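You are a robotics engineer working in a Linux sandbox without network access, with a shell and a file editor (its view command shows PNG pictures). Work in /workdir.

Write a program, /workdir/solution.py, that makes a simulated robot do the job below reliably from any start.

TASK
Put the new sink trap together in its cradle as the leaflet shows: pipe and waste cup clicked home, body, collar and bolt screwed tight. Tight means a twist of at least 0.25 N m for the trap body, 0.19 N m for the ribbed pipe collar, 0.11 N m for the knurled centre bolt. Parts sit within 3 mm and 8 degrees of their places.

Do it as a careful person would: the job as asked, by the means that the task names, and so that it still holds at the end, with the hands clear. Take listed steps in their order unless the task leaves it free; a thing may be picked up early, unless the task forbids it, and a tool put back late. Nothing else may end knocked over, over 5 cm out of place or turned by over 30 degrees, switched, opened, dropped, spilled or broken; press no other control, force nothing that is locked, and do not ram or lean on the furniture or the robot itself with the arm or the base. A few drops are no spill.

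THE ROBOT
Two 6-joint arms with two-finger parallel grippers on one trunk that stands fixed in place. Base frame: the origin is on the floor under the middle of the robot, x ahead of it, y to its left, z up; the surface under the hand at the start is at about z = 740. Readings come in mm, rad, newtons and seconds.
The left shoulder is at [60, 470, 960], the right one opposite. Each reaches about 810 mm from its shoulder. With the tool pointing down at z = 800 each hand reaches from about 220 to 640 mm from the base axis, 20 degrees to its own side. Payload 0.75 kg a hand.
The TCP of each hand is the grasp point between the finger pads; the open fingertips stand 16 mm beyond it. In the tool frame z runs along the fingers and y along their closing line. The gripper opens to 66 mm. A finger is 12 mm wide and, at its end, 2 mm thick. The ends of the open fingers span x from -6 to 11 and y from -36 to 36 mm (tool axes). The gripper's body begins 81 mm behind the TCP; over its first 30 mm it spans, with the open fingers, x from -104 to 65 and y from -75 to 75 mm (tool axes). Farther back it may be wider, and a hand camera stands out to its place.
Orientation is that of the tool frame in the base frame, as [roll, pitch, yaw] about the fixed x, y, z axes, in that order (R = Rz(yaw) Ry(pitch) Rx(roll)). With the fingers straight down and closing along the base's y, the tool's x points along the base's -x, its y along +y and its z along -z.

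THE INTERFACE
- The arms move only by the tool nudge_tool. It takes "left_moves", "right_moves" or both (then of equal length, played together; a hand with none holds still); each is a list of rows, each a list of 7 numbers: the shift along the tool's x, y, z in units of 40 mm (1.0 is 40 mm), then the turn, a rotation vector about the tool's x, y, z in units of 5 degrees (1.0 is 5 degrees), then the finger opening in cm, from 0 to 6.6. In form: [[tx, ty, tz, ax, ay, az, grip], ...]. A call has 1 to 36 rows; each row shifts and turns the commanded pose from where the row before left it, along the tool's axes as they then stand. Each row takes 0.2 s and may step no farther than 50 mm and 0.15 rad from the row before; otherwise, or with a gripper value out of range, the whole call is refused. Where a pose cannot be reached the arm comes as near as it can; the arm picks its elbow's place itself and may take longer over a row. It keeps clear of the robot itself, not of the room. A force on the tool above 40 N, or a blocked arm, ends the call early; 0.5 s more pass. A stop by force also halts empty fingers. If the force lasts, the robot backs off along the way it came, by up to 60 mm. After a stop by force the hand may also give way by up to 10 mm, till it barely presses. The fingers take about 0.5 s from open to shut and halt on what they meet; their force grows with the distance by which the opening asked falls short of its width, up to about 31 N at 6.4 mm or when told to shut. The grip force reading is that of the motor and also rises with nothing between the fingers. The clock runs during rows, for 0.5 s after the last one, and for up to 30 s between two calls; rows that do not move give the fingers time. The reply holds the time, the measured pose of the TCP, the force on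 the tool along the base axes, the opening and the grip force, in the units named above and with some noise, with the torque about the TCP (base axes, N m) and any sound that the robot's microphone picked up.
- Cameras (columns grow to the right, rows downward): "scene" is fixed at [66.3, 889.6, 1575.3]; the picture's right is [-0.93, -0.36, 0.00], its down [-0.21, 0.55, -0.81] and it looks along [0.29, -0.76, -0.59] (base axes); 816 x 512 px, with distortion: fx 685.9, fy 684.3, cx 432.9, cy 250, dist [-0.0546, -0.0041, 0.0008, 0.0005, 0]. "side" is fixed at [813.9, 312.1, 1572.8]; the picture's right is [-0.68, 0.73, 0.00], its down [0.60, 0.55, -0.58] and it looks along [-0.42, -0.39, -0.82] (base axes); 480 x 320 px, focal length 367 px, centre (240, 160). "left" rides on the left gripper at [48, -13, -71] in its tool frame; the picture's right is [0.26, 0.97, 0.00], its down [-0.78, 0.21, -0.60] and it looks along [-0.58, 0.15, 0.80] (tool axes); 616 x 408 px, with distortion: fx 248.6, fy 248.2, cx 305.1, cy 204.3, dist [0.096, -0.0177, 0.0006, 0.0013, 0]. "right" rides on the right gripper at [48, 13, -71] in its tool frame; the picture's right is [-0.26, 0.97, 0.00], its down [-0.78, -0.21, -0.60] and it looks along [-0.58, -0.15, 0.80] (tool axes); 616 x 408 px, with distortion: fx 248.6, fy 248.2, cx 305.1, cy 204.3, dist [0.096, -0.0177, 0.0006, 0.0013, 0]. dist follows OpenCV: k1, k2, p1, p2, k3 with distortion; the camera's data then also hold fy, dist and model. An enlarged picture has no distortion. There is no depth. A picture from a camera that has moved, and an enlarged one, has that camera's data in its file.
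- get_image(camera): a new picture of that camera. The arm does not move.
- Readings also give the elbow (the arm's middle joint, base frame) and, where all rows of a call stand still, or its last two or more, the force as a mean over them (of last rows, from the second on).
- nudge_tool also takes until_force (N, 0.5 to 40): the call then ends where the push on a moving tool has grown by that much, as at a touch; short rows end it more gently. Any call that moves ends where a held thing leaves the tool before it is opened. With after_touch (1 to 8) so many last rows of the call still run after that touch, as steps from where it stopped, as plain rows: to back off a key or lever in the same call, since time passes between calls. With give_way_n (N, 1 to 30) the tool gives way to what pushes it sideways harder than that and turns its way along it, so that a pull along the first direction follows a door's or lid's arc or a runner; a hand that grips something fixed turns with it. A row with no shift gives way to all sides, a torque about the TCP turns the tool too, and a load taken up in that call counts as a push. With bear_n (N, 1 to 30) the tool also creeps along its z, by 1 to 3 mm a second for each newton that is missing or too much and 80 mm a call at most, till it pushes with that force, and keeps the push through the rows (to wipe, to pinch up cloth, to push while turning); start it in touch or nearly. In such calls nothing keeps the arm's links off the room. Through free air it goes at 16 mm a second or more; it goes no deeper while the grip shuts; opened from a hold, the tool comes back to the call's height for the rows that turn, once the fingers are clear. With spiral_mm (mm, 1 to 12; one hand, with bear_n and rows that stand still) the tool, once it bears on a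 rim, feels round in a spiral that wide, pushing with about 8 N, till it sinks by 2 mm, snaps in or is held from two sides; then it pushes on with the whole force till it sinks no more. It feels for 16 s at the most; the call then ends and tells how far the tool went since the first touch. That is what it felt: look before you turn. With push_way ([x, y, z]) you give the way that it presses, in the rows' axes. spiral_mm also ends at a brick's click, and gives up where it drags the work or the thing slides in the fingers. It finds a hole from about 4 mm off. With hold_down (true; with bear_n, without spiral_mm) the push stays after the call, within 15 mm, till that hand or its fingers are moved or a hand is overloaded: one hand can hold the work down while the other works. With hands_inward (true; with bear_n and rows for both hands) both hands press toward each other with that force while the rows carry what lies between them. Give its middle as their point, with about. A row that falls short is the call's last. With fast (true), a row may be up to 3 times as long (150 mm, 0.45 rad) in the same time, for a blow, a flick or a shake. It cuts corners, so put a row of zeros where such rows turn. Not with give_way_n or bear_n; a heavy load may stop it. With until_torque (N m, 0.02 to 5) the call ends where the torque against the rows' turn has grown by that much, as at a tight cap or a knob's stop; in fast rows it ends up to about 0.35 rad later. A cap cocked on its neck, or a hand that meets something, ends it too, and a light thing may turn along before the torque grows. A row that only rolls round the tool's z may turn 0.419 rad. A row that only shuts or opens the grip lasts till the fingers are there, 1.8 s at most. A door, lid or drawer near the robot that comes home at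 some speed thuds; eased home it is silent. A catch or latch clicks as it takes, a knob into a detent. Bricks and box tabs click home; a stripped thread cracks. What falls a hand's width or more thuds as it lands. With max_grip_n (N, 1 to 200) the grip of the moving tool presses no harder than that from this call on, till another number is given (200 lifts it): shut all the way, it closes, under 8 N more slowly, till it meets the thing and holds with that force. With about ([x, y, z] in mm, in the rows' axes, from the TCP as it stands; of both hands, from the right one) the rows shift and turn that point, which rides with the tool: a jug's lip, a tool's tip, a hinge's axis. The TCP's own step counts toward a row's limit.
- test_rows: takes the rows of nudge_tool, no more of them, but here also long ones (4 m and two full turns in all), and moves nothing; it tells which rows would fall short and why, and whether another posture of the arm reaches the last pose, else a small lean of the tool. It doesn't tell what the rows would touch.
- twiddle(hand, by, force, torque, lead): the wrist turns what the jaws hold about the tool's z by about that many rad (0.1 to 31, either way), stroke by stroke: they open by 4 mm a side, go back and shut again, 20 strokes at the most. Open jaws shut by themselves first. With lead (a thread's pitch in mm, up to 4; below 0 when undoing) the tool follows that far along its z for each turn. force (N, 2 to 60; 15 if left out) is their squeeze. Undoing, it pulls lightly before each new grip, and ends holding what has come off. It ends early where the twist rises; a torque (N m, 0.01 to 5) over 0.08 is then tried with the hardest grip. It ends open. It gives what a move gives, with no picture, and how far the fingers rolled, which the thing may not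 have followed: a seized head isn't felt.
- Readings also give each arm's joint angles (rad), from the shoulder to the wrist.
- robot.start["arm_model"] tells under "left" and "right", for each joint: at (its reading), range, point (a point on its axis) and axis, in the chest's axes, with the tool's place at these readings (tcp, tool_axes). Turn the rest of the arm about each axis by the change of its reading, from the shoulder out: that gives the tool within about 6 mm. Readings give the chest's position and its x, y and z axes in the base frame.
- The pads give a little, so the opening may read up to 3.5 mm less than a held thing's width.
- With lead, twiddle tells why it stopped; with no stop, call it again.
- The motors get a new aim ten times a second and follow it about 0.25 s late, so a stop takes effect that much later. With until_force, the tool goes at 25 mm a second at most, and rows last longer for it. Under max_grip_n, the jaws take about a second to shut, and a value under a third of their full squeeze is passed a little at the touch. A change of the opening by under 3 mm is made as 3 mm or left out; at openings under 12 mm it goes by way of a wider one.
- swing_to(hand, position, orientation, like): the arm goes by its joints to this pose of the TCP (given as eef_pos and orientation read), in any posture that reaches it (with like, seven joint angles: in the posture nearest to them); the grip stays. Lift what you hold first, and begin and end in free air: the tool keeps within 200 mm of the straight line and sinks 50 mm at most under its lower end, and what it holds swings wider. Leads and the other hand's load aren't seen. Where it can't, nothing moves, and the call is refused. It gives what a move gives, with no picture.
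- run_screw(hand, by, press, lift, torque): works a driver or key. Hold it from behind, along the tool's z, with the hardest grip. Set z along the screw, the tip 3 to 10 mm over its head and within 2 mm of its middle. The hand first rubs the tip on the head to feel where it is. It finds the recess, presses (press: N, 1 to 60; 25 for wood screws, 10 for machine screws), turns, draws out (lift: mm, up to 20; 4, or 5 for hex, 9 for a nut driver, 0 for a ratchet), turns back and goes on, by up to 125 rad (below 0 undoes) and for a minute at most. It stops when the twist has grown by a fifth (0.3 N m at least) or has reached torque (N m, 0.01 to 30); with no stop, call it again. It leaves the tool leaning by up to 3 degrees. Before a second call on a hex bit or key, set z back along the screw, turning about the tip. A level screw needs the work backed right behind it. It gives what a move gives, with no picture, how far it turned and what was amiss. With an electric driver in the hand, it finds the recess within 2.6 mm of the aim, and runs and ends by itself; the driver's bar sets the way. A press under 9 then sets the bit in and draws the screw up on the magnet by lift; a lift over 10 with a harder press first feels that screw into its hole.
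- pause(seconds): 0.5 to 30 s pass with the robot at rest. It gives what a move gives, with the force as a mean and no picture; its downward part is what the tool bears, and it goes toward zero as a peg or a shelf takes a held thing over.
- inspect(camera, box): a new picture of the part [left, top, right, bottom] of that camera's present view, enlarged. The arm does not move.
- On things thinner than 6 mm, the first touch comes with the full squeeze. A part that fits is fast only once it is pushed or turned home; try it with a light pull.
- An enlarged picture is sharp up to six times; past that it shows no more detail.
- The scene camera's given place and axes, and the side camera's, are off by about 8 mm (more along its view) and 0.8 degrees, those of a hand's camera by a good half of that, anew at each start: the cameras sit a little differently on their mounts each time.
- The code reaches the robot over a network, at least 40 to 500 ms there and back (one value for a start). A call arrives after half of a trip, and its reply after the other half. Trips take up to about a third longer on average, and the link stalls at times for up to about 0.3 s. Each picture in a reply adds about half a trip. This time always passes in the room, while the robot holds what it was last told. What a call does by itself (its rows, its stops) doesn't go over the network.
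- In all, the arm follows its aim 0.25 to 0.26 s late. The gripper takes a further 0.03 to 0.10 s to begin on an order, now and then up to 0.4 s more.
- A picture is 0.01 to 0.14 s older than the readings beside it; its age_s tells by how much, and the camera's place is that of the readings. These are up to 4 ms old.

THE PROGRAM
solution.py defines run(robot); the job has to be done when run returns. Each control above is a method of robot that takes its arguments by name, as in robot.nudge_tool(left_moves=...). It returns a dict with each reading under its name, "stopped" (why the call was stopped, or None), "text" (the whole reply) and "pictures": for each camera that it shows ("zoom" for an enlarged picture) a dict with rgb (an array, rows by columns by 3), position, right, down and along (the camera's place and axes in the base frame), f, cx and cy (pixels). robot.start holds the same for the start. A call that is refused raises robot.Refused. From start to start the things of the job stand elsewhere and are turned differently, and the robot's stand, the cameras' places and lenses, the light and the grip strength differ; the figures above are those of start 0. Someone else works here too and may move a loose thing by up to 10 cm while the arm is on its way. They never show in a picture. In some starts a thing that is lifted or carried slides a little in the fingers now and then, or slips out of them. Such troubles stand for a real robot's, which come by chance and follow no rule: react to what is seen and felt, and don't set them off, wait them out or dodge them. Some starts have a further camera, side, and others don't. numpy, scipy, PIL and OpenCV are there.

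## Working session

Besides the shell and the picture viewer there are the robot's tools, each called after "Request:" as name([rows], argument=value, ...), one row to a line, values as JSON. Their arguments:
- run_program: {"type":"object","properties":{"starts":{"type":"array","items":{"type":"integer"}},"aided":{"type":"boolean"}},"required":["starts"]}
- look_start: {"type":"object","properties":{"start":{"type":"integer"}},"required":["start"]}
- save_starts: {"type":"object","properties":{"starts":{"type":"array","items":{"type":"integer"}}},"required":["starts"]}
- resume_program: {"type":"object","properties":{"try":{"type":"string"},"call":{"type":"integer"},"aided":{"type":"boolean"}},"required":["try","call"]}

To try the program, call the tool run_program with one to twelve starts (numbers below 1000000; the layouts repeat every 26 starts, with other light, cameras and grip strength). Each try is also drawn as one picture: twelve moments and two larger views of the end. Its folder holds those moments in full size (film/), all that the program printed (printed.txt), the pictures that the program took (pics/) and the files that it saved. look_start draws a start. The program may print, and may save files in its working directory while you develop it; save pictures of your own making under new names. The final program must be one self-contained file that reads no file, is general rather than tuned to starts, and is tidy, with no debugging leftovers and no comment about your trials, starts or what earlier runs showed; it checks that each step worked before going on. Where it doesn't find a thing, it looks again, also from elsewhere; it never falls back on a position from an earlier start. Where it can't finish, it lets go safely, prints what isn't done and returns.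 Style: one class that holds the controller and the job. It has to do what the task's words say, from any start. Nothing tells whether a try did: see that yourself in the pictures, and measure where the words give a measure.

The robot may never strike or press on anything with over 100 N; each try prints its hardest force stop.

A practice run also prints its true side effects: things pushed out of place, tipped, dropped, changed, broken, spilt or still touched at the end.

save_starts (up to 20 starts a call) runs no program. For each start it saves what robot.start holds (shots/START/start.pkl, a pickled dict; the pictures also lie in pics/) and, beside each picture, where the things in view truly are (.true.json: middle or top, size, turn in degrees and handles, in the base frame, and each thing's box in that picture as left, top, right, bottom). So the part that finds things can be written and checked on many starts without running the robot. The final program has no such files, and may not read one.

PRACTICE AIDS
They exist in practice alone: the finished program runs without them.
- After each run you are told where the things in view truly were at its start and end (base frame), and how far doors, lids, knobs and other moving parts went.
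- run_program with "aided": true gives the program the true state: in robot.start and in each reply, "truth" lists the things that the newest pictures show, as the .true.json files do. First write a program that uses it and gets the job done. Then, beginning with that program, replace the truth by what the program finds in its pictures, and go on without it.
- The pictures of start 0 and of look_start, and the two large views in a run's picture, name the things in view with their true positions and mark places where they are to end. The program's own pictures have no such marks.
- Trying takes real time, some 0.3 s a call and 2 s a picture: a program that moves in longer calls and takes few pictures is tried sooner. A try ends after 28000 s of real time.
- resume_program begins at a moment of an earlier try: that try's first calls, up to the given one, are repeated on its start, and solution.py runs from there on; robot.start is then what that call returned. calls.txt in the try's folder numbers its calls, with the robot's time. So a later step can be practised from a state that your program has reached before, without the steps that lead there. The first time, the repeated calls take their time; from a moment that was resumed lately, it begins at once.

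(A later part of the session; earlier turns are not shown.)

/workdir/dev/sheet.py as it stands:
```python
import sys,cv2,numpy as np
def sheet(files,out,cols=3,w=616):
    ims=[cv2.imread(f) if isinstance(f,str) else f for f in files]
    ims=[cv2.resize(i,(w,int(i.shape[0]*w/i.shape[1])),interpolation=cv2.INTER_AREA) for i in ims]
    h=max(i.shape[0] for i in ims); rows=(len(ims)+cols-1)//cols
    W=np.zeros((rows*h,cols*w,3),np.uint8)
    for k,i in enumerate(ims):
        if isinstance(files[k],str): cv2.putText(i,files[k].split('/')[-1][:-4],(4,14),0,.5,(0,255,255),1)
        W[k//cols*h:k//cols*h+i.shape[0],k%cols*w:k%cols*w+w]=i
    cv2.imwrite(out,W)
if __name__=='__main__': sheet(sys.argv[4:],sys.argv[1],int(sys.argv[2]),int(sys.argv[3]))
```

```bash
cd /workdir; ls; ls runs dev src; cat src/a_geom.py src/b_vision.py
```

```text
dev
pics
runs
shots
solution.py
src
start0
dev:
__pycache__
bundle.py
common.py
kin.py
kin_1.pkl
kin_10.pkl
kin_15.pkl
kin_5.pkl
shapes0.py
sheet.py
t_finger.py
t_kin0.py
t_parts.py

runs:
003_start0
004_start2
005_start0
006_start0
007_start0
008_start1
008_start10
008_start15
008_start5

src:
a_geom.py
b_vision.py
c_fit.py
d_parts.py
import itertools
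from types import SimpleNamespace as Record

import cv2
import numpy as np
from scipy.spatial.transform import Rotation

DEG = np.pi / 180
X, Y, Z = np.eye(3)


# ---------------------------------------------------------------- poses

def turn(vector):
    """Rotation matrix of a rotation vector."""
    return cv2.Rodrigues(np.asarray(vector, float))[0]


def turn_vector(matrix):
    return Rotation.from_matrix(matrix[:3, :3]).as_rotvec()


def pose(place=(0, 0, 0), axes=np.eye(3)):
    result = np.eye(4)
    result[:3, :3], result[:3, 3] = axes, place
    return result


def inverse(a):
    return pose(-a[:3, :3].T @ a[:3, 3], a[:3, :3].T)


def carry(a, points):
    return np.asarray(points, float) @ a[:3, :3].T + a[:3, 3]


def shifted(a, by):
    return pose(a[:3, 3] + by, a[:3, :3])


def turned(a, vector, about):
    rotation = turn(vector)
    return pose(about + rotation @ (a[:3, 3] - about), rotation @ a[:3, :3])


def norm(v):
    return np.linalg.norm(v, axis=-1)


def unit(v):
    return v / np.maximum(norm(v), 1e-9)[..., None]


def wrap(angle):
    return (angle + np.pi) % (2 * np.pi) - np.pi


def swing(a, b):
    """The shortest turn that takes the direction a to the direction b."""
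    axis = np.cross(a, b)
    if norm(axis) < 1e-9 and a @ b < 0:
        return np.pi * unit(np.cross(a, X if abs(a[0]) < 0.7 else Y))
    return unit(axis) * np.arctan2(norm(axis), a @ b)


def heading(v):
    return np.arctan2(v[1], v[0])


def lean(a):
    """The angle between a pose's z axis and the vertical."""
    return np.arccos(np.clip(a[2, 2], -1, 1))


def between(a, b, share):
    rotation = turn(share * turn_vector(b[:3, :3] @ a[:3, :3].T))
    return pose(a[:3, 3] + share * (b[:3, 3] - a[:3, 3]), rotation @ a[:3, :3])


# ---------------------------------------------------------------- solids and their outlines

def lathe(section, colour, at=np.eye(4)):
    """A solid of revolution. The section runs counter-clockwise through (radius, height, marks);
    'c' marks a crease that shows as an edge, 'x' a face after it whose outline is not to be trusted."""
    corners = np.array([c[:2] for c in section], float)
    marks = [c[2] if len(c) > 2 else '' for c in section]
    sides = np.roll(corners, -1, 0) - corners
    return Record(corners=corners, sides=sides, normals=unit(sides[:, ::-1] * (1, -1)), at=at, colour=colour,
                  crease=np.array(['c' in m for m in marks]), plain=np.array(['x' not in m for m in marks]),
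                  planes=None)


def prism(bottom, top, colour, at=np.eye(4), skip=()):
    """A convex solid between two polygons; skip names edges ('b0', 't1', 's2', ...) that don't show."""
    bottom, top = np.array(bottom, float), np.array(top, float)
    n, middle = len(bottom), (bottom.mean(0) + top.mean(0)) / 2
    faces = [(bottom[i], bottom[(i + 1) % n], top[i]) for i in range(n)] + [bottom[:3], top[:3]]
    normals = unit(np.array([np.cross(b - a, c - a) for a, b, c in faces]))
    normals *= np.sign([normal @ (face[0] - middle) for normal, face in zip(normals, faces)])[:, None]
    edges = []
    for i in range(n):
        j = (i + 1) % n
        for name, edge in (('b', (bottom[i], bottom[j], i, n)), ('t', (top[i], top[j], i, n + 1)),
                           ('s', (bottom[i], top[i], i, (i - 1) % n))):
            if name not in skip and f'{name}{i}' not in skip:
                edges.append(edge)
    return Record(normals=normals, planes=np.array([normal @ face[0] for normal, face in zip(normals, faces)]),
                  edges=edges, at=at, colour=colour)


def solid_outline(solid, eye, spacing):
    """Rows of point, tangent, outward normal and 1 (contour) or 0 (crease), all in the solid's frame."""
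    rows = [np.zeros((0, 10))]
    if solid.planes is not None:
        facing = solid.normals @ eye > solid.planes
        for a, b, first, second in solid.edges:
            if facing[first] != facing[second]:
                count = int(norm(b - a) / spacing) + 2
                share = (np.arange(count)[:, None] + 0.5) / count
                tail = np.r_[unit(b - a), unit(solid.normals[first] + solid.normals[second]), 1]
                rows.append(np.c_[a + share * (b - a), np.tile(tail, (count, 1))])
        return np.concatenate(rows)
    away, bearing = np.hypot(*eye[:2]) + 1e-6, heading(eye)
    for i, (r, z) in enumerate(solid.corners):
        before, after = solid.normals[i - 1], solid.normals[i]
        if r > 0 and (solid.crease[i] or (solid.plain[i] and solid.plain[i - 1])):
            angle = np.linspace(-np.pi, np.pi, int(2 * np.pi * r / spacing) + 6, endpoint=False)
            front = [n[0] * (away * np.cos(angle) - r) + n[1] * (eye[2] - z) > 0 for n in (before, after)]
            contour = (front[0] != front[1]) & (before[0] * after[1] - before[1] * after[0] > 0)
            keep = contour | (front[0] & front[1] & solid.crease[i])
            c, s, out = np.cos(angle + bearing), np.sin(angle + bearing), unit(before + after)
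            rows.append(np.c_[r * c, r * s, z + 0 * c, -s, c, 0 * c,
                              out[0] * c, out[0] * s, out[1] + 0 * c, contour][keep])
        if solid.plain[i] and after[0] > 0.05:
            cosine = (r - after[1] * (eye[2] - z) / after[0]) / away
            count = int(norm(solid.sides[i]) / spacing + 0.5)
            if abs(cosine) < 1 and count:
                along = solid.corners[i] + (np.arange(count)[:, None] + 0.5) / count * solid.sides[i]
                for angle in bearing + np.arccos(cosine) * np.array([1, -1]):
                    spin = np.array([[np.cos(angle), np.sin(angle), 0], Z])
                    tail = np.r_[unit(solid.sides[i]) @ spin, after @ spin, 1]
                    rows.append(np.c_[along @ spin, np.tile(tail, (count, 1))])
    return np.concatenate(rows)


def blocked(solid, points, eye):
    """Which of the points the solid hides from the eye, all in the solid's frame."""
    rays = eye - points
    with np.errstate(divide='ignore', invalid='ignore'):
        if solid.planes is not None:
            slope = rays @ solid.normals.T
            cut = (solid.planes - points @ solid.normals.T) / slope
            enter = np.where(slope < 0, cut, 0).max(1, initial=0)
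            return enter < np.where(slope > 0, cut, 1).min(1, initial=1)
        rise = np.where(np.abs(solid.sides[:, 1]) < 1e-3, 1e-3, solid.sides[:, 1])
        taper, height = solid.sides[:, 0] / rise, points[:, 2:] - solid.corners[:, 1]
        r, growth = solid.corners[:, 0] + taper * height, taper * rays[:, 2:]
        a = (rays[:, :2] ** 2).sum(1)[:, None] - growth ** 2
        b = (rays[:, :2] * points[:, :2]).sum(1)[:, None] - r * growth
        root = np.sqrt(b * b - a * ((points[:, :2] ** 2).sum(1)[:, None] - r * r))
        hit = np.zeros(len(points), bool)
        for t in ((root - b) / a, (-root - b) / a):
            share = (height + t * rays[:, 2:]) / rise
            hit |= ((t > 0) & (t < 1) & (share >= 0) & (share <= 1)).any(1)
    return hit


def placed(solids, at):
    """Copies of the solids, moved by a pose."""
    return [Record(**{**vars(solid), 'at': at @ solid.at}) for solid in solids]


def outline(solids, view, spacing, others=()):
    """The edge points that the view should show of the solids, with the others in the way."""
    eye, rows, colours = view.pose[:3, 3], [], []
    for solid in solids:
        part = solid_outline(solid, carry(inverse(solid.at), eye), spacing)
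        axes = solid.at[:3, :3].T
        rows.append(np.c_[carry(solid.at, part[:, :3]), part[:, 3:6] @ axes, part[:, 6:9] @ axes, part[:, 9]])
        colours += [solid.colour] * len(part)
    rows, colours = np.concatenate(rows), np.array(colours, int)
    whole = len(rows)
    keep = in_picture(view, rows[:, :3], 3)
    rows, colours = rows[keep], colours[keep]
    for group, margin in ((solids, 0), (others, 0.6)):
        for solid in group:
            back = inverse(solid.at)
            keep = ~blocked(solid, carry(back, rows[:, :3] + (0.1 + margin) * rows[:, 6:9]), carry(back, eye))
            rows, colours = rows[keep], colours[keep]
    pixels = project(view, rows[:, :3])
    along = unit(project(view, rows[:, :3] + 0.1 * rows[:, 3:6]) - pixels)
    across = along[:, ::-1] * (1, -1)
    across *= np.where(((project(view, rows[:, :3] + 0.1 * rows[:, 6:9]) - pixels) * across).sum(1) < 0, -1, 1)[:, None]
    return Record(points=rows[:, :3], pixels=pixels, across=across, contour=rows[:, 9] > 0, colours=colours,
                  whole=whole)


# ---------------------------------------------------------------- pictures

WHITE, STEEL, RED, BLUE, BLACK, BRASS, TEAL, CHROME = range(8)


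def make_view(picture):
    axes = Rotation.from_matrix(np.c_[picture['right'], picture['down'], picture['along']]).as_matrix()
    given = pose(picture['position'], axes)
    lens = np.zeros(5) if picture.get('dist') is None else np.asarray(picture['dist'], float)
    return Record(given=given, pose=given, focal=np.array([picture['f'], picture.get('fy') or picture['f']]),
                  centre=np.array([picture['cx'], picture['cy']]) - 0.5, lens=lens,
                  rgb=np.asarray(picture['rgb'])[..., :3].astype(np.float32), cache={},
                  size=np.array(np.shape(picture['rgb'])[1::-1]))


def project(view, points):
    local = carry(inverse(view.pose), points)
    flat = np.clip(local[..., :2] / np.maximum(local[..., 2:], 1e-3), -20, 20)
    if view.lens.any():
        k1, k2, p1, p2, k3 = view.lens
        x, y = flat[..., 0], flat[..., 1]
        r2 = np.minimum(x * x + y * y, 3.0)
        gain = 1 + r2 * (k1 + r2 * (k2 + r2 * k3))
        flat = np.stack([x * gain + 2 * p1 * x * y + p2 * (r2 + 2 * x * x),
                         y * gain + p1 * (r2 + 2 * y * y) + 2 * p2 * x * y], -1)
    return flat * view.focal + view.centre


def in_picture(view, points, border=0):
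    pixels = project(view, points)
    ahead = (points - view.pose[:3, 3]) @ view.pose[:3, 2] > 10
    return ahead & (pixels > border).all(-1) & (pixels < view.size - 1 - border).all(-1)


def ground(view, pixels, height):
    """Where the lines of sight through the pixels meet a level plane."""
    camera = np.array([[view.focal[0], 0, view.centre[0]], [0, view.focal[1], view.centre[1]], [0, 0, 1]])
    flat = cv2.undistortPoints(np.asarray(pixels, float).reshape(-1, 1, 2), camera, view.lens)[:, 0]
    rays = np.c_[flat, np.ones(len(flat))] @ view.pose[:3, :3].T
    return view.pose[:3, 3] + rays * ((height - view.pose[2, 3]) / np.minimum(rays[:, 2:], -1e-3))


def likeness(rgb, colour):
    """How well, from 0 to 1, the pixels suit a material."""
    r, g, b = np.moveaxis(np.log(rgb + 12), -1, 0)
    light, cool = (r + g + b) / 3, (g + b) / 2 - r
    if colour in (WHITE, STEEL):
        fit = np.minimum((0.42 - np.abs(cool)) / 0.2, (light - (3.9 if colour == WHITE else 3.6)) / 0.5)
    elif colour == RED:
        fit = (r - np.maximum(g, b) - 0.15) / 0.3
    elif colour == BLUE:
        fit = (b - np.maximum(g, r) - 0.2) / 0.25
    elif colour == BLACK:
        fit = np.minimum((0.3 - cool) / 0.15, (4.6 - light) / 0.4)
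    elif colour == BRASS:
        fit = ((r + g) / 2 - b - 0.15) / 0.3
    elif colour == TEAL:
        fit = np.minimum((cool - 0.15) / 0.15, (0.35 - np.abs(b - g)) / 0.1)
    else:
        fit = np.ones_like(light)
    return np.clip(fit, 0, 1)


def smoothed(view, blur):
    key = round(np.log2(blur) * 2)
    if key not in view.cache:
        view.cache[key] = cv2.GaussianBlur(view.rgb, (0, 0), 2 ** (key / 2))
    return view.cache[key]


def sample(image, pixels):
    return cv2.remap(image, pixels.astype(np.float32), None, cv2.INTER_LINEAR, borderMode=cv2.BORDER_REPLICATE)


def edge_strength(view, edges, step, reach):
    """The strength, from 0 to 1, of a suitable edge at each step along each point's normal, and its raw slope."""
    image = smoothed(view, max(0.5, 0.6 * step))
    offsets = step * np.arange(-reach - 3, reach + 2)
    line = edges.pixels[:, None] + offsets[:, None] * edges.across[:, None]
    sideways = step * edges.across[:, None, ::-1] * (1, -1)
    strips = [sample(image, line + k * sideways) for k in (-1.2, 0, 1.2)]
    rgb = sum(strips) / 3
    tone = np.sqrt(rgb + 8)
    slope = norm(tone[:, 4:] - tone[:, 2:-2])
    stray = norm(np.sqrt(strips[0] + 8) - np.sqrt(strips[2] + 8))[:, 3:-1]
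    strength = np.maximum(slope - 0.6 * stray, 0) ** 2
    strength = strength / (strength + 0.5 ** 2)
    for colour in set(edges.colours):
        chosen = (edges.colours == colour) & edges.contour
        strength[chosen] *= 0.15 + 0.85 * likeness(rgb[chosen, 1:-3], colour)
    return strength, norm(rgb[:, 4:] - rgb[:, 2:-2])


def motion(view, edges, about):
    """Pixels that each edge point moves for a shift and a turn of its solid about a point."""
    flow = np.stack([project(view, edges.points + 0.01 * axis) - edges.pixels for axis in (X, Y, Z)], -1) / 0.01
    return np.concatenate([flow, np.cross((edges.points - about)[:, None], flow)], -1)


def pixel_size(view, point):
    """The width of a pixel at the point, in mm."""
    return max((point - view.pose[:3, 3]) @ view.pose[:3, 2], 20) / view.focal[0]
```

```bash
cd /workdir; cat src/c_fit.py src/d_parts.py; cat dev/kin.py dev/common.py
```

```text
# ---------------------------------------------------------------- fitting solids to pictures

def edge_maps(view, step):
    """The picture at a coarser step, and its edge strength across each of eight directions."""
    key = ('maps', step)
    if key not in view.cache:
        size = np.maximum(view.size // step, 4).astype(int)
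        image = smoothed(view, max(0.5, 0.5 * step))
        rgb = cv2.warpAffine(image, np.array([[1 / step, 0, 0], [0, 1 / step, 0]]), tuple(size))
        tone = np.sqrt(rgb + 8)
        dx, dy = (cv2.Sobel(tone, cv2.CV_32F, *order) / 4 for order in ((1, 0), (0, 1)))
        slopes = np.array([norm(dx * np.cos(a) + dy * np.sin(a)) for a in np.arange(8) * np.pi / 8], np.float32)
        maps = np.maximum(slopes - 0.8 * np.roll(slopes, 4, 0), 0) ** 2
        maps = 0.6 * maps / (maps + 0.6 ** 2) + 0.4 * maps / (maps + 3.0 ** 2)
        maps[:, [0, -1]] = maps[:, :, [0, -1]] = 0.15
        view.cache[key] = rgb, maps
    return view.cache[key]


def match(view, edges, pixels, step):
    """The mean edge strength for each of many placings (first axis) of the edge points."""
    rgb, maps = edge_maps(view, step)
    height, width = maps.shape[1:]

    def index(at):
        at = np.rint(at / step).astype(np.int32)
        return np.clip(at[..., 1], 0, height - 1) * width + np.clip(at[..., 0], 0, width - 1)

    direction = np.rint(np.arctan2(edges.across[:, 1], edges.across[:, 0]) / (np.pi / 8)).astype(int) % 8
    strength = maps.ravel()[direction * height * width + index(pixels)]
    for colour in set(edges.colours):
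        key = ('like', step, colour)
        if key not in view.cache:
            view.cache[key] = (0.15 + 0.85 * likeness(rgb, colour)).ravel()
        chosen = edges.colours == colour
        inside = pixels[:, chosen] - 1.3 * step * edges.across[chosen] * edges.contour[chosen, None]
        strength[:, chosen] *= view.cache[key][index(inside)]
    return strength.mean(1)


def moved(at, change, about):
    return shifted(turned(at, change[3:], about), change[:3])


def freedom(shift, tilt, spin=0.0, axes=np.eye(3)):
    """Columns of one standard deviation each: shifts in mm and turns in degrees along the given axes."""
    result = np.zeros((6, 6))
    result[:3, :3] = axes * shift
    result[3:, 3:] = axes * (np.r_[np.ones(2) * tilt, spin] * DEG)
    return result


def search(solids, at, view, loose, about, others, count=3):
    """The few most promising poses within the freedom, by random trials that close in on the best."""
    size = pixel_size(view, about)
    edges = outline(placed(solids, at), view, max(3.0, 3 * size), others)
    if len(edges.points) < 12:
        return []
    flow = motion(view, edges, about) @ loose
    spread = np.sqrt(((flow * edges.across[..., None]).sum(1) ** 2).mean(0))
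    random = np.random.default_rng(0)
    fine = 2 ** max(0, round(np.log2(0.6 / size)))
    coarse = int(np.clip(2 ** round(np.log2(max(spread.max() / 5, 1))), fine, max(fine, 2 ** int(np.log2(2.6 / size + 1)))))
    flow = flow.reshape(-1, 6).astype(np.float32)

    def rate(trials, step):
        pixels = edges.pixels.astype(np.float32) + (trials.astype(np.float32) @ flow.T).reshape(len(trials), -1, 2)
        return match(view, edges, pixels, step) - 0.004 * (trials ** 2).sum(1)

    trials = random.normal(size=(2500, 6)) * np.where(spread > 0.4 * spread.max(), 1.25, 0.8)
    trials[0] = 0
    for step, keep in ((coarse, 40), (coarse, 24), (max(fine, coarse // 2), 12), (fine, 12)):
        trials = trials[np.argsort(-rate(trials, step))]
        best = []
        for trial in trials[:600]:
            if len(best) < keep and (not best or norm((np.array(best) - trial) @ flow.T).min() > 1.5 * step * np.sqrt(len(edges.points))):
                best.append(trial)
        best = np.array(best)
        jitter = random.normal(size=(len(best), 50, 6)) * np.minimum(1.0 * step / np.maximum(spread, 1e-6), 0.6)
        jitter[:, 0] = 0
        tried = best[:, None] + jitter
        scores = rate(tried.reshape(-1, 6), step).reshape(len(best), -1)
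        trials = np.take_along_axis(tried, np.argsort(-scores, 1)[:, :3, None], 1).reshape(-1, 6)
    return [loose @ trial for trial in best[:count]]


def refine(solids, at, views, loose, about, others, start=np.zeros(6), widths=(0.9, 0.5, 0.3, 0.2)):
    """Least squares on the nearest edges, within narrowing widths (mm)."""
    state = np.linalg.lstsq(loose, start, rcond=1e-6)[0]
    result = Record(pose=at, score=0.0, count=0, seen=0.0, spread=loose @ loose.T, strain=0.0)
    for width in widths:
        now = moved(at, loose @ state, about)
        pivot = about + (loose @ state)[:3]
        batches, whole = [], 0
        for view in views:
            size = pixel_size(view, pivot)
            edges = outline(placed(solids, now), view, max(1.5, 2 * size), others)
            whole += edges.whole
            if len(edges.points):
                step = max(0.8, 0.55 * width / size)
                strength, slope = edge_strength(view, edges, step, 6)
                left, middle, right = slope[:, :-2], slope[:, 1:-1], slope[:, 2:]
                peak = (middle >= left) & (middle > right)
                where = np.arange(-5, 6) + np.where(peak, (left - right) / np.minimum(2 * (left - 2 * middle + right), -1e-6), 0)
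                weight = peak * strength[:, 1:-1]
                batches.append(((motion(view, edges, pivot) * edges.across[..., None]).sum(1) @ loose / step,
                                where, weight, weight * np.sqrt(middle / (slope.max(1, keepdims=True) + 1e-6))))
        if sum(len(batch[0]) for batch in batches) < 12:
            return result
        slopes, where, strength, weight = (np.concatenate(column) for column in zip(*batches))
        rows, change = np.arange(len(where)), np.zeros(6)
        for sigma in (2.2, 1.6, 1.2, 0.9, 0.9):
            miss = where - (slopes @ change)[:, None]
            votes = weight * np.exp(-0.5 * (miss / sigma) ** 2)
            pick = votes.argmax(1)
            trust = votes[rows, pick] * 0.25
            normal = slopes.T @ (slopes * trust[:, None]) + np.eye(6)
            change = np.linalg.solve(normal, slopes.T @ (trust * where[rows, pick]) - state)
        state = state + change
        support = (strength * np.exp(-0.5 * (miss / 1.0) ** 2)).max(1)
        result = Record(pose=moved(at, loose @ state, about), score=float(support.mean()), count=len(rows),
                        seen=len(rows) / max(whole, 1), spread=loose @ np.linalg.solve(normal, loose.T),
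                        strain=float(state @ state))
    return result


def fit(solids, at, views, loose, centre=(0, 0, 0), others=()):
    """The pose near a guess at which the solids' outline best suits the views."""
    about = carry(at, centre)
    starts = [np.zeros(6)] + search(solids, at, views[0], loose, about, others)
    rough = [refine(solids, at, views, loose, about, others, start, (0.9, 0.5)) for start in starts]
    best = max(rough, key=lambda r: r.score - 0.004 * r.strain)
    start = np.r_[carry(best.pose, centre) - about, turn_vector(best.pose[:3, :3] @ at[:3, :3].T)]
    return refine(solids, at, views, loose, about, others, start, (0.5, 0.3, 0.2))


# ---------------------------------------------------------------- the things, in mm, each from its foot

TABLE_Z, BOARD_Z = 740.0, 750.0


def ring(outer, inner, height, colour):
    return [lathe([(inner, 0), (outer, 0), (outer, height), (inner, height)], colour)]


def block(low, high, colour, skip=()):
    plan = [(low[0], low[1]), (high[0], low[1]), (high[0], high[1]), (low[0], high[1])]
    return prism([(*p, low[2]) for p in plan], [(*p, high[2]) for p in plan], colour, skip=skip)


def fingers(gap):
    """Both fingers at an opening, in the tool's frame."""
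    def section(side, z, x0, x1, y0, y1):
        return [(x, side * (gap / 2 + y), z) for x, y in ((x0, y0), (x1, y0), (x1, y1), (x0, y1))]
    return [prism(section(side, -26, -16.2, 16.8, 4.0, 19.4), section(side, 16, -1.9, 8.05, 0.2, 2.0), BLACK,
                  skip=('b',)) for side in (1, -1)]


SHAPES = {
    'bowl': [lathe([(0, 0), (29, 0), (29, 40, 'c'), (24.5, 40), (24.5, 45, 'x'), (24.3, 55), (23.6, 56, 'c'),
                    (21.4, 56, 'c'), (21.4, 37), (26, 36), (26, 3), (0, 3)], WHITE)],
    'seal': ring(29.5, 25.4, 3.5, RED),
    'body': [lathe([(25, 0), (29.5, 0), (29.5, 16, 'c'), (28, 16), (28, 54.3), (20.4, 63), (20.4, 69, 'x'),
                    (20.2, 79), (19.8, 80, 'c'), (16.4, 80, 'c'), (16.4, 60.4), (25, 53)], WHITE),
             lathe([(17.1, 20), (17.1, 44, 'x'), (17.4, 57.4), (17, 58.6, 'c'), (14.4, 58.6, 'c'), (14.4, 20)], WHITE,
                   pose((0, 0, 37.3), turn(90 * DEG * Y)))],
    'pipe': [lathe([(13.4, 0), (14.7, 0), (16, 1.3), (16, 93.7), (14.7, 95), (13.4, 95, 'c')], STEEL)],
    'washer': ring(20, 16.5, 6.5, BLUE),
    'collar': [lathe([(21, 0), (25.5, 0), (25.5, 21), (24.9, 22.3), (23.6, 22.8), (16.4, 22.8, 'c'), (16.4, 19.7),
                      (21, 19.7)], WHITE)],
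    'cup': [lathe([(16.4, 0), (20.5, 0), (20.5, 24.6), (29, 30, 'c'), (29, 44, 'c'), (24.5, 44), (24.5, 47, 'c'),
                   (21.9, 47, 'c'), (21.9, 20), (8, 20), (8, 34, 'c'), (3.5, 34, 'c'), (3.5, 20), (0, 20), (0, 18),
                   (16.4, 18)], WHITE)],
    'gasket': ring(29.5, 25.1, 4.5, BLACK),
    'flange': [lathe([(3.9, 0), (19.5, 0), (21.4, 12.6), (30, 12.6), (30, 14, 'c'), (20.3, 14, 'c'), (19, 2.6),
                      (3.9, 2.6, 'c')], CHROME)],
    'bolt': [lathe([(0, 0), (3, 0), (3, 11), (8, 11), (9, 12), (9, 37.5), (7.8, 40), (0, 40)], BRASS)],
    'stopper': [lathe([(9.5, 0), (14.2, 0), (14.2, 12), (27, 12), (27, 18.4, 'c'), (20, 21.6), (0, 22), (0, 12),
                       (9.5, 12)], CHROME)],
}

# The board's frame has its origin under the cradle's middle and its long side along y.
BOARD_LOW, BOARD_HIGH = np.array([-210, -360, -10]), np.array([120, 360, 0])
BOARD = [block(BOARD_LOW, BOARD_HIGH, TEAL, skip=('s',))]
CRADLE = ring(44, 30, 20, TEAL)
import numpy as np
from scipy.spatial.transform import Rotation as Rot
def Rz(a): c,s=np.cos(a),np.sin(a); return np.array([[c,-s,0],[s,c,0],[0,0,1.]])
def Ry(a): c,s=np.cos(a),np.sin(a); return np.array([[c,0,s],[0,1,0],[-s,0,c]])
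def Rx(a): c,s=np.cos(a),np.sin(a); return np.array([[1,0,0],[0,c,-s],[0,s,c]])
def mk(R=np.eye(3),p=(0,0,0)):
    T=np.eye(4); T[:3,:3]=R; T[:3,3]=p; return T
def inv(T): return mk(T[:3,:3].T,-T[:3,:3].T@T[:3,3])
def rv(R): return Rot.from_matrix(R).as_rotvec()
def vr(v): return Rot.from_rotvec(v).as_matrix()
SH={'left':np.array([60,470,960.]),'right':np.array([60,-470,960.])}
SG={'left':np.array([-1,1,1,-1,1,-1.]),'right':np.ones(6)}
L1=np.hypot(300,60); A1=np.arctan2(60,300); L2=300.; L3=199.8
LO=np.array([-3.054,-1.815,0.035,-3.054,-1.8326,-3.054]); HI=np.array([3.054,1.2217,3.107,3.054,2.199,3.054])
def fk(h,q):
    R1=Rz(q[0]); e=SH[h]+R1@Ry(q[1]+A1)@[0,0,L1]
    R3=R1@Ry(q[1]+q[2]); w=e+R3[:,2]*L2
    R=R3@Rz(q[3])@Ry(q[4])@Rz(q[5]); return mk(R,w+R[:,2]*L3)
def ik(h,T,near=None):
    w=T[:3,3]-T[:3,2]*L3-SH[h]; d=np.linalg.norm(w)
    if d>L1+L2-1: return None
    q1=np.arctan2(w[1],w[0]); ph=np.arctan2(np.hypot(w[0],w[1]),w[2])
    a=np.arccos((L1**2+d*d-L2**2)/(2*L1*d)); b=np.arccos((L2**2+d*d-L1**2)/(2*L2*d))
    q2=ph-a-A1; q3=ph+b-q2
    M=(Rz(q1)@Ry(q2+q3)).T@T[:3,:3]
    q5=np.arccos(np.clip(M[2,2],-1,1)); q4=np.arctan2(M[1,2],M[0,2]); q6=np.arctan2(M[2,1],-M[2,0])
    wr=lambda x:(x+np.pi)%(2*np.pi)-np.pi
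    S=[np.array([q1,q2,q3,q4,q5,q6]),np.array([q1,q2,q3,wr(q4+np.pi),-q5,wr(q6+np.pi)])]
    S=[s for s in S if (s>LO).all() and (s<HI).all()]
    if not S: return None
    if near is None: near=np.zeros(6); near[4]=1
    return min(S,key=lambda s:np.abs(s-near)[3:].sum())
def tool(p,az,tilt,roll=0.):
    return mk(Rz(az)@Ry(np.pi-tilt)@Rz(roll),p)
def readT(r,h): return mk(Rot.from_euler('xyz',r[h+'_orientation']).as_matrix(),r[h+'_eef_pos'])
def readq(r,h): return np.delete(np.array(r[h+'_joint angles']),2)*SG[h]
def radial(h,p): return np.arctan2(p[1]-SH[h][1],p[0]-SH[h][0])
class Bot:
    def __init__(s,robot):
        s.r=robot; s.last=robot.start
        s.cmd={h:readT(s.last,h) for h in SH}; s.grip={h:6.6 for h in SH}; s.log=[]
    def T(s,h): return readT(s.last,h)
    def q(s,h): return readq(s.last,h)
    def play(s,h,poses,**kw):
        for i in range(0,len(poses),36):
            rows=[]; c=s.cmd[h]
            for P in poses[i:i+36]:
                D=inv(c)@P; rows.append([*(D[:3,3]/40),*(rv(D[:3,:3])/np.radians(5)),s.grip[h]]); c=P
            r=s.r.nudge_tool(**{h+'_moves':[[float(x) for x in w] for w in rows]},**kw); s.last=r; s.cmd[h]=c
            if r['stopped']:
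                print('STOP',h,r['stopped']); s.cmd[h]=s.T(h); break
        return r
    def line(s,h,T,step=25,ang=.1,hold=0,**kw):
        A=s.cmd[h]; d=T[:3,3]-A[:3,3]; w=rv(A[:3,:3].T@T[:3,:3])
        n=int(max(1,np.ceil(np.linalg.norm(d)/step),np.ceil(np.linalg.norm(w)/ang)))
        return s.play(h,[mk(A[:3,:3]@vr(w*k/n),A[:3,3]+d*k/n) for k in range(1,n+1)]+[T]*hold,**kw)
    def joint(s,h,T,hold=1,**kw):
        qa=ik(h,s.cmd[h],s.q(h)); qb=ik(h,T,qa)
        if qb is None: print('unreachable',h,T[:3,3]); return None
        n=int(max(1,np.ceil(np.abs(qb-qa).max()/.12)))
        while True:
            P=[fk(h,qa+(qb-qa)*k/n) for k in range(n+1)]
            if all(np.linalg.norm(a[:3,3]-b[:3,3])<40 and np.linalg.norm(rv(a[:3,:3].T@b[:3,:3]))<.13 for a,b in zip(P,P[1:])): break
            n+=1
        return s.play(h,P[1:]+[T]*hold,**kw)
    def fingers(s,h,g,**kw):
        s.grip[h]=g; return s.play(h,[s.cmd[h]],**kw)
def camT(p): return mk(np.c_[p['right'],p['down'],p['along']],p['position'])
CAM={h:mk(np.array([[.256*s,.967,0],[-.776,.205*s,-.597],[-.577,.153*s,.802]]).T,[48,-12.8*s,-71]) for h,s in(('left',1),('right',-1))}
def zoom_at(b,cam,P,rad,C=None,f=248.6,c=(305.1,204.3),size=(616,408)):
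    if C is None: C=b.T(cam)@CAM[cam]
    x=inv(C)[:3]@np.r_[P,1]; n=x[:2]/x[2]
    if cam in SH: r2=n@n; n=n*(1+.096*r2-.0177*r2*r2)
    u=n*f+c; hh=rad*f/x[2]; w=hh*1.5
    box=[max(0,u[0]-w),max(0,u[1]-hh),min(size[0],u[0]+w),min(size[1],u[1]+hh)]
    return b.r.inspect(camera=cam,box=[int(v) for v in box])
import sys,json,glob,pickle,os,time
import numpy as np, cv2
sys.path.insert(0,'/workdir/dev')
from sheet import sheet
def load_src(g,upto='y'):
    for f in sorted(glob.glob('/workdir/src/*.py')):
        if os.path.basename(f)[0]<=upto: exec(compile(open(f).read(),f,'exec'),g)
load_src(globals())
np.set_printoptions(precision=2,suppress=True,linewidth=160)
def load(png):
    j=json.load(open(png[:-4]+'.json')); j['rgb']=cv2.imread(png)[...,::-1]; v=make_view(j); v.name=png; return v
def truth(s):
    d={}
    for f in glob.glob(f'/workdir/shots/{s}/pics/*.true.json'):
        for t in json.load(open(f))['things']: d[t['name']]=t
    return d
def draw(v,groups,others=(),scale=1,text='',spacing=1.5):
    im=cv2.resize(v.rgb[...,::-1].astype(np.uint8),None,fx=scale,fy=scale,interpolation=cv2.INTER_CUBIC)
    cols=[(255,0,255),(0,255,0),(0,160,255),(255,255,0),(0,0,255),(255,100,0),(0,255,255)]
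    for k,s in enumerate(groups):
        e=outline(s,v,max(spacing,3*pixel_size(v,s[0].at[:3,3])),others)
        for p in e.pixels: cv2.circle(im,tuple(int(x*16) for x in (p+.5)*scale-.5),14,cols[k%7],-1,cv2.LINE_AA,4)
    if text: cv2.putText(im,text,(4,16),0,.5,(0,255,255),1)
    return im
CAMN={h:pose([48,-12.8*s,-71],Rotation.from_matrix(np.array([[.256*s,.967,0],[-.776,.205*s,-.597],[-.577,.153*s,.802]]).T).as_matrix()) for h,s in(('left',1),('right',-1))}
```

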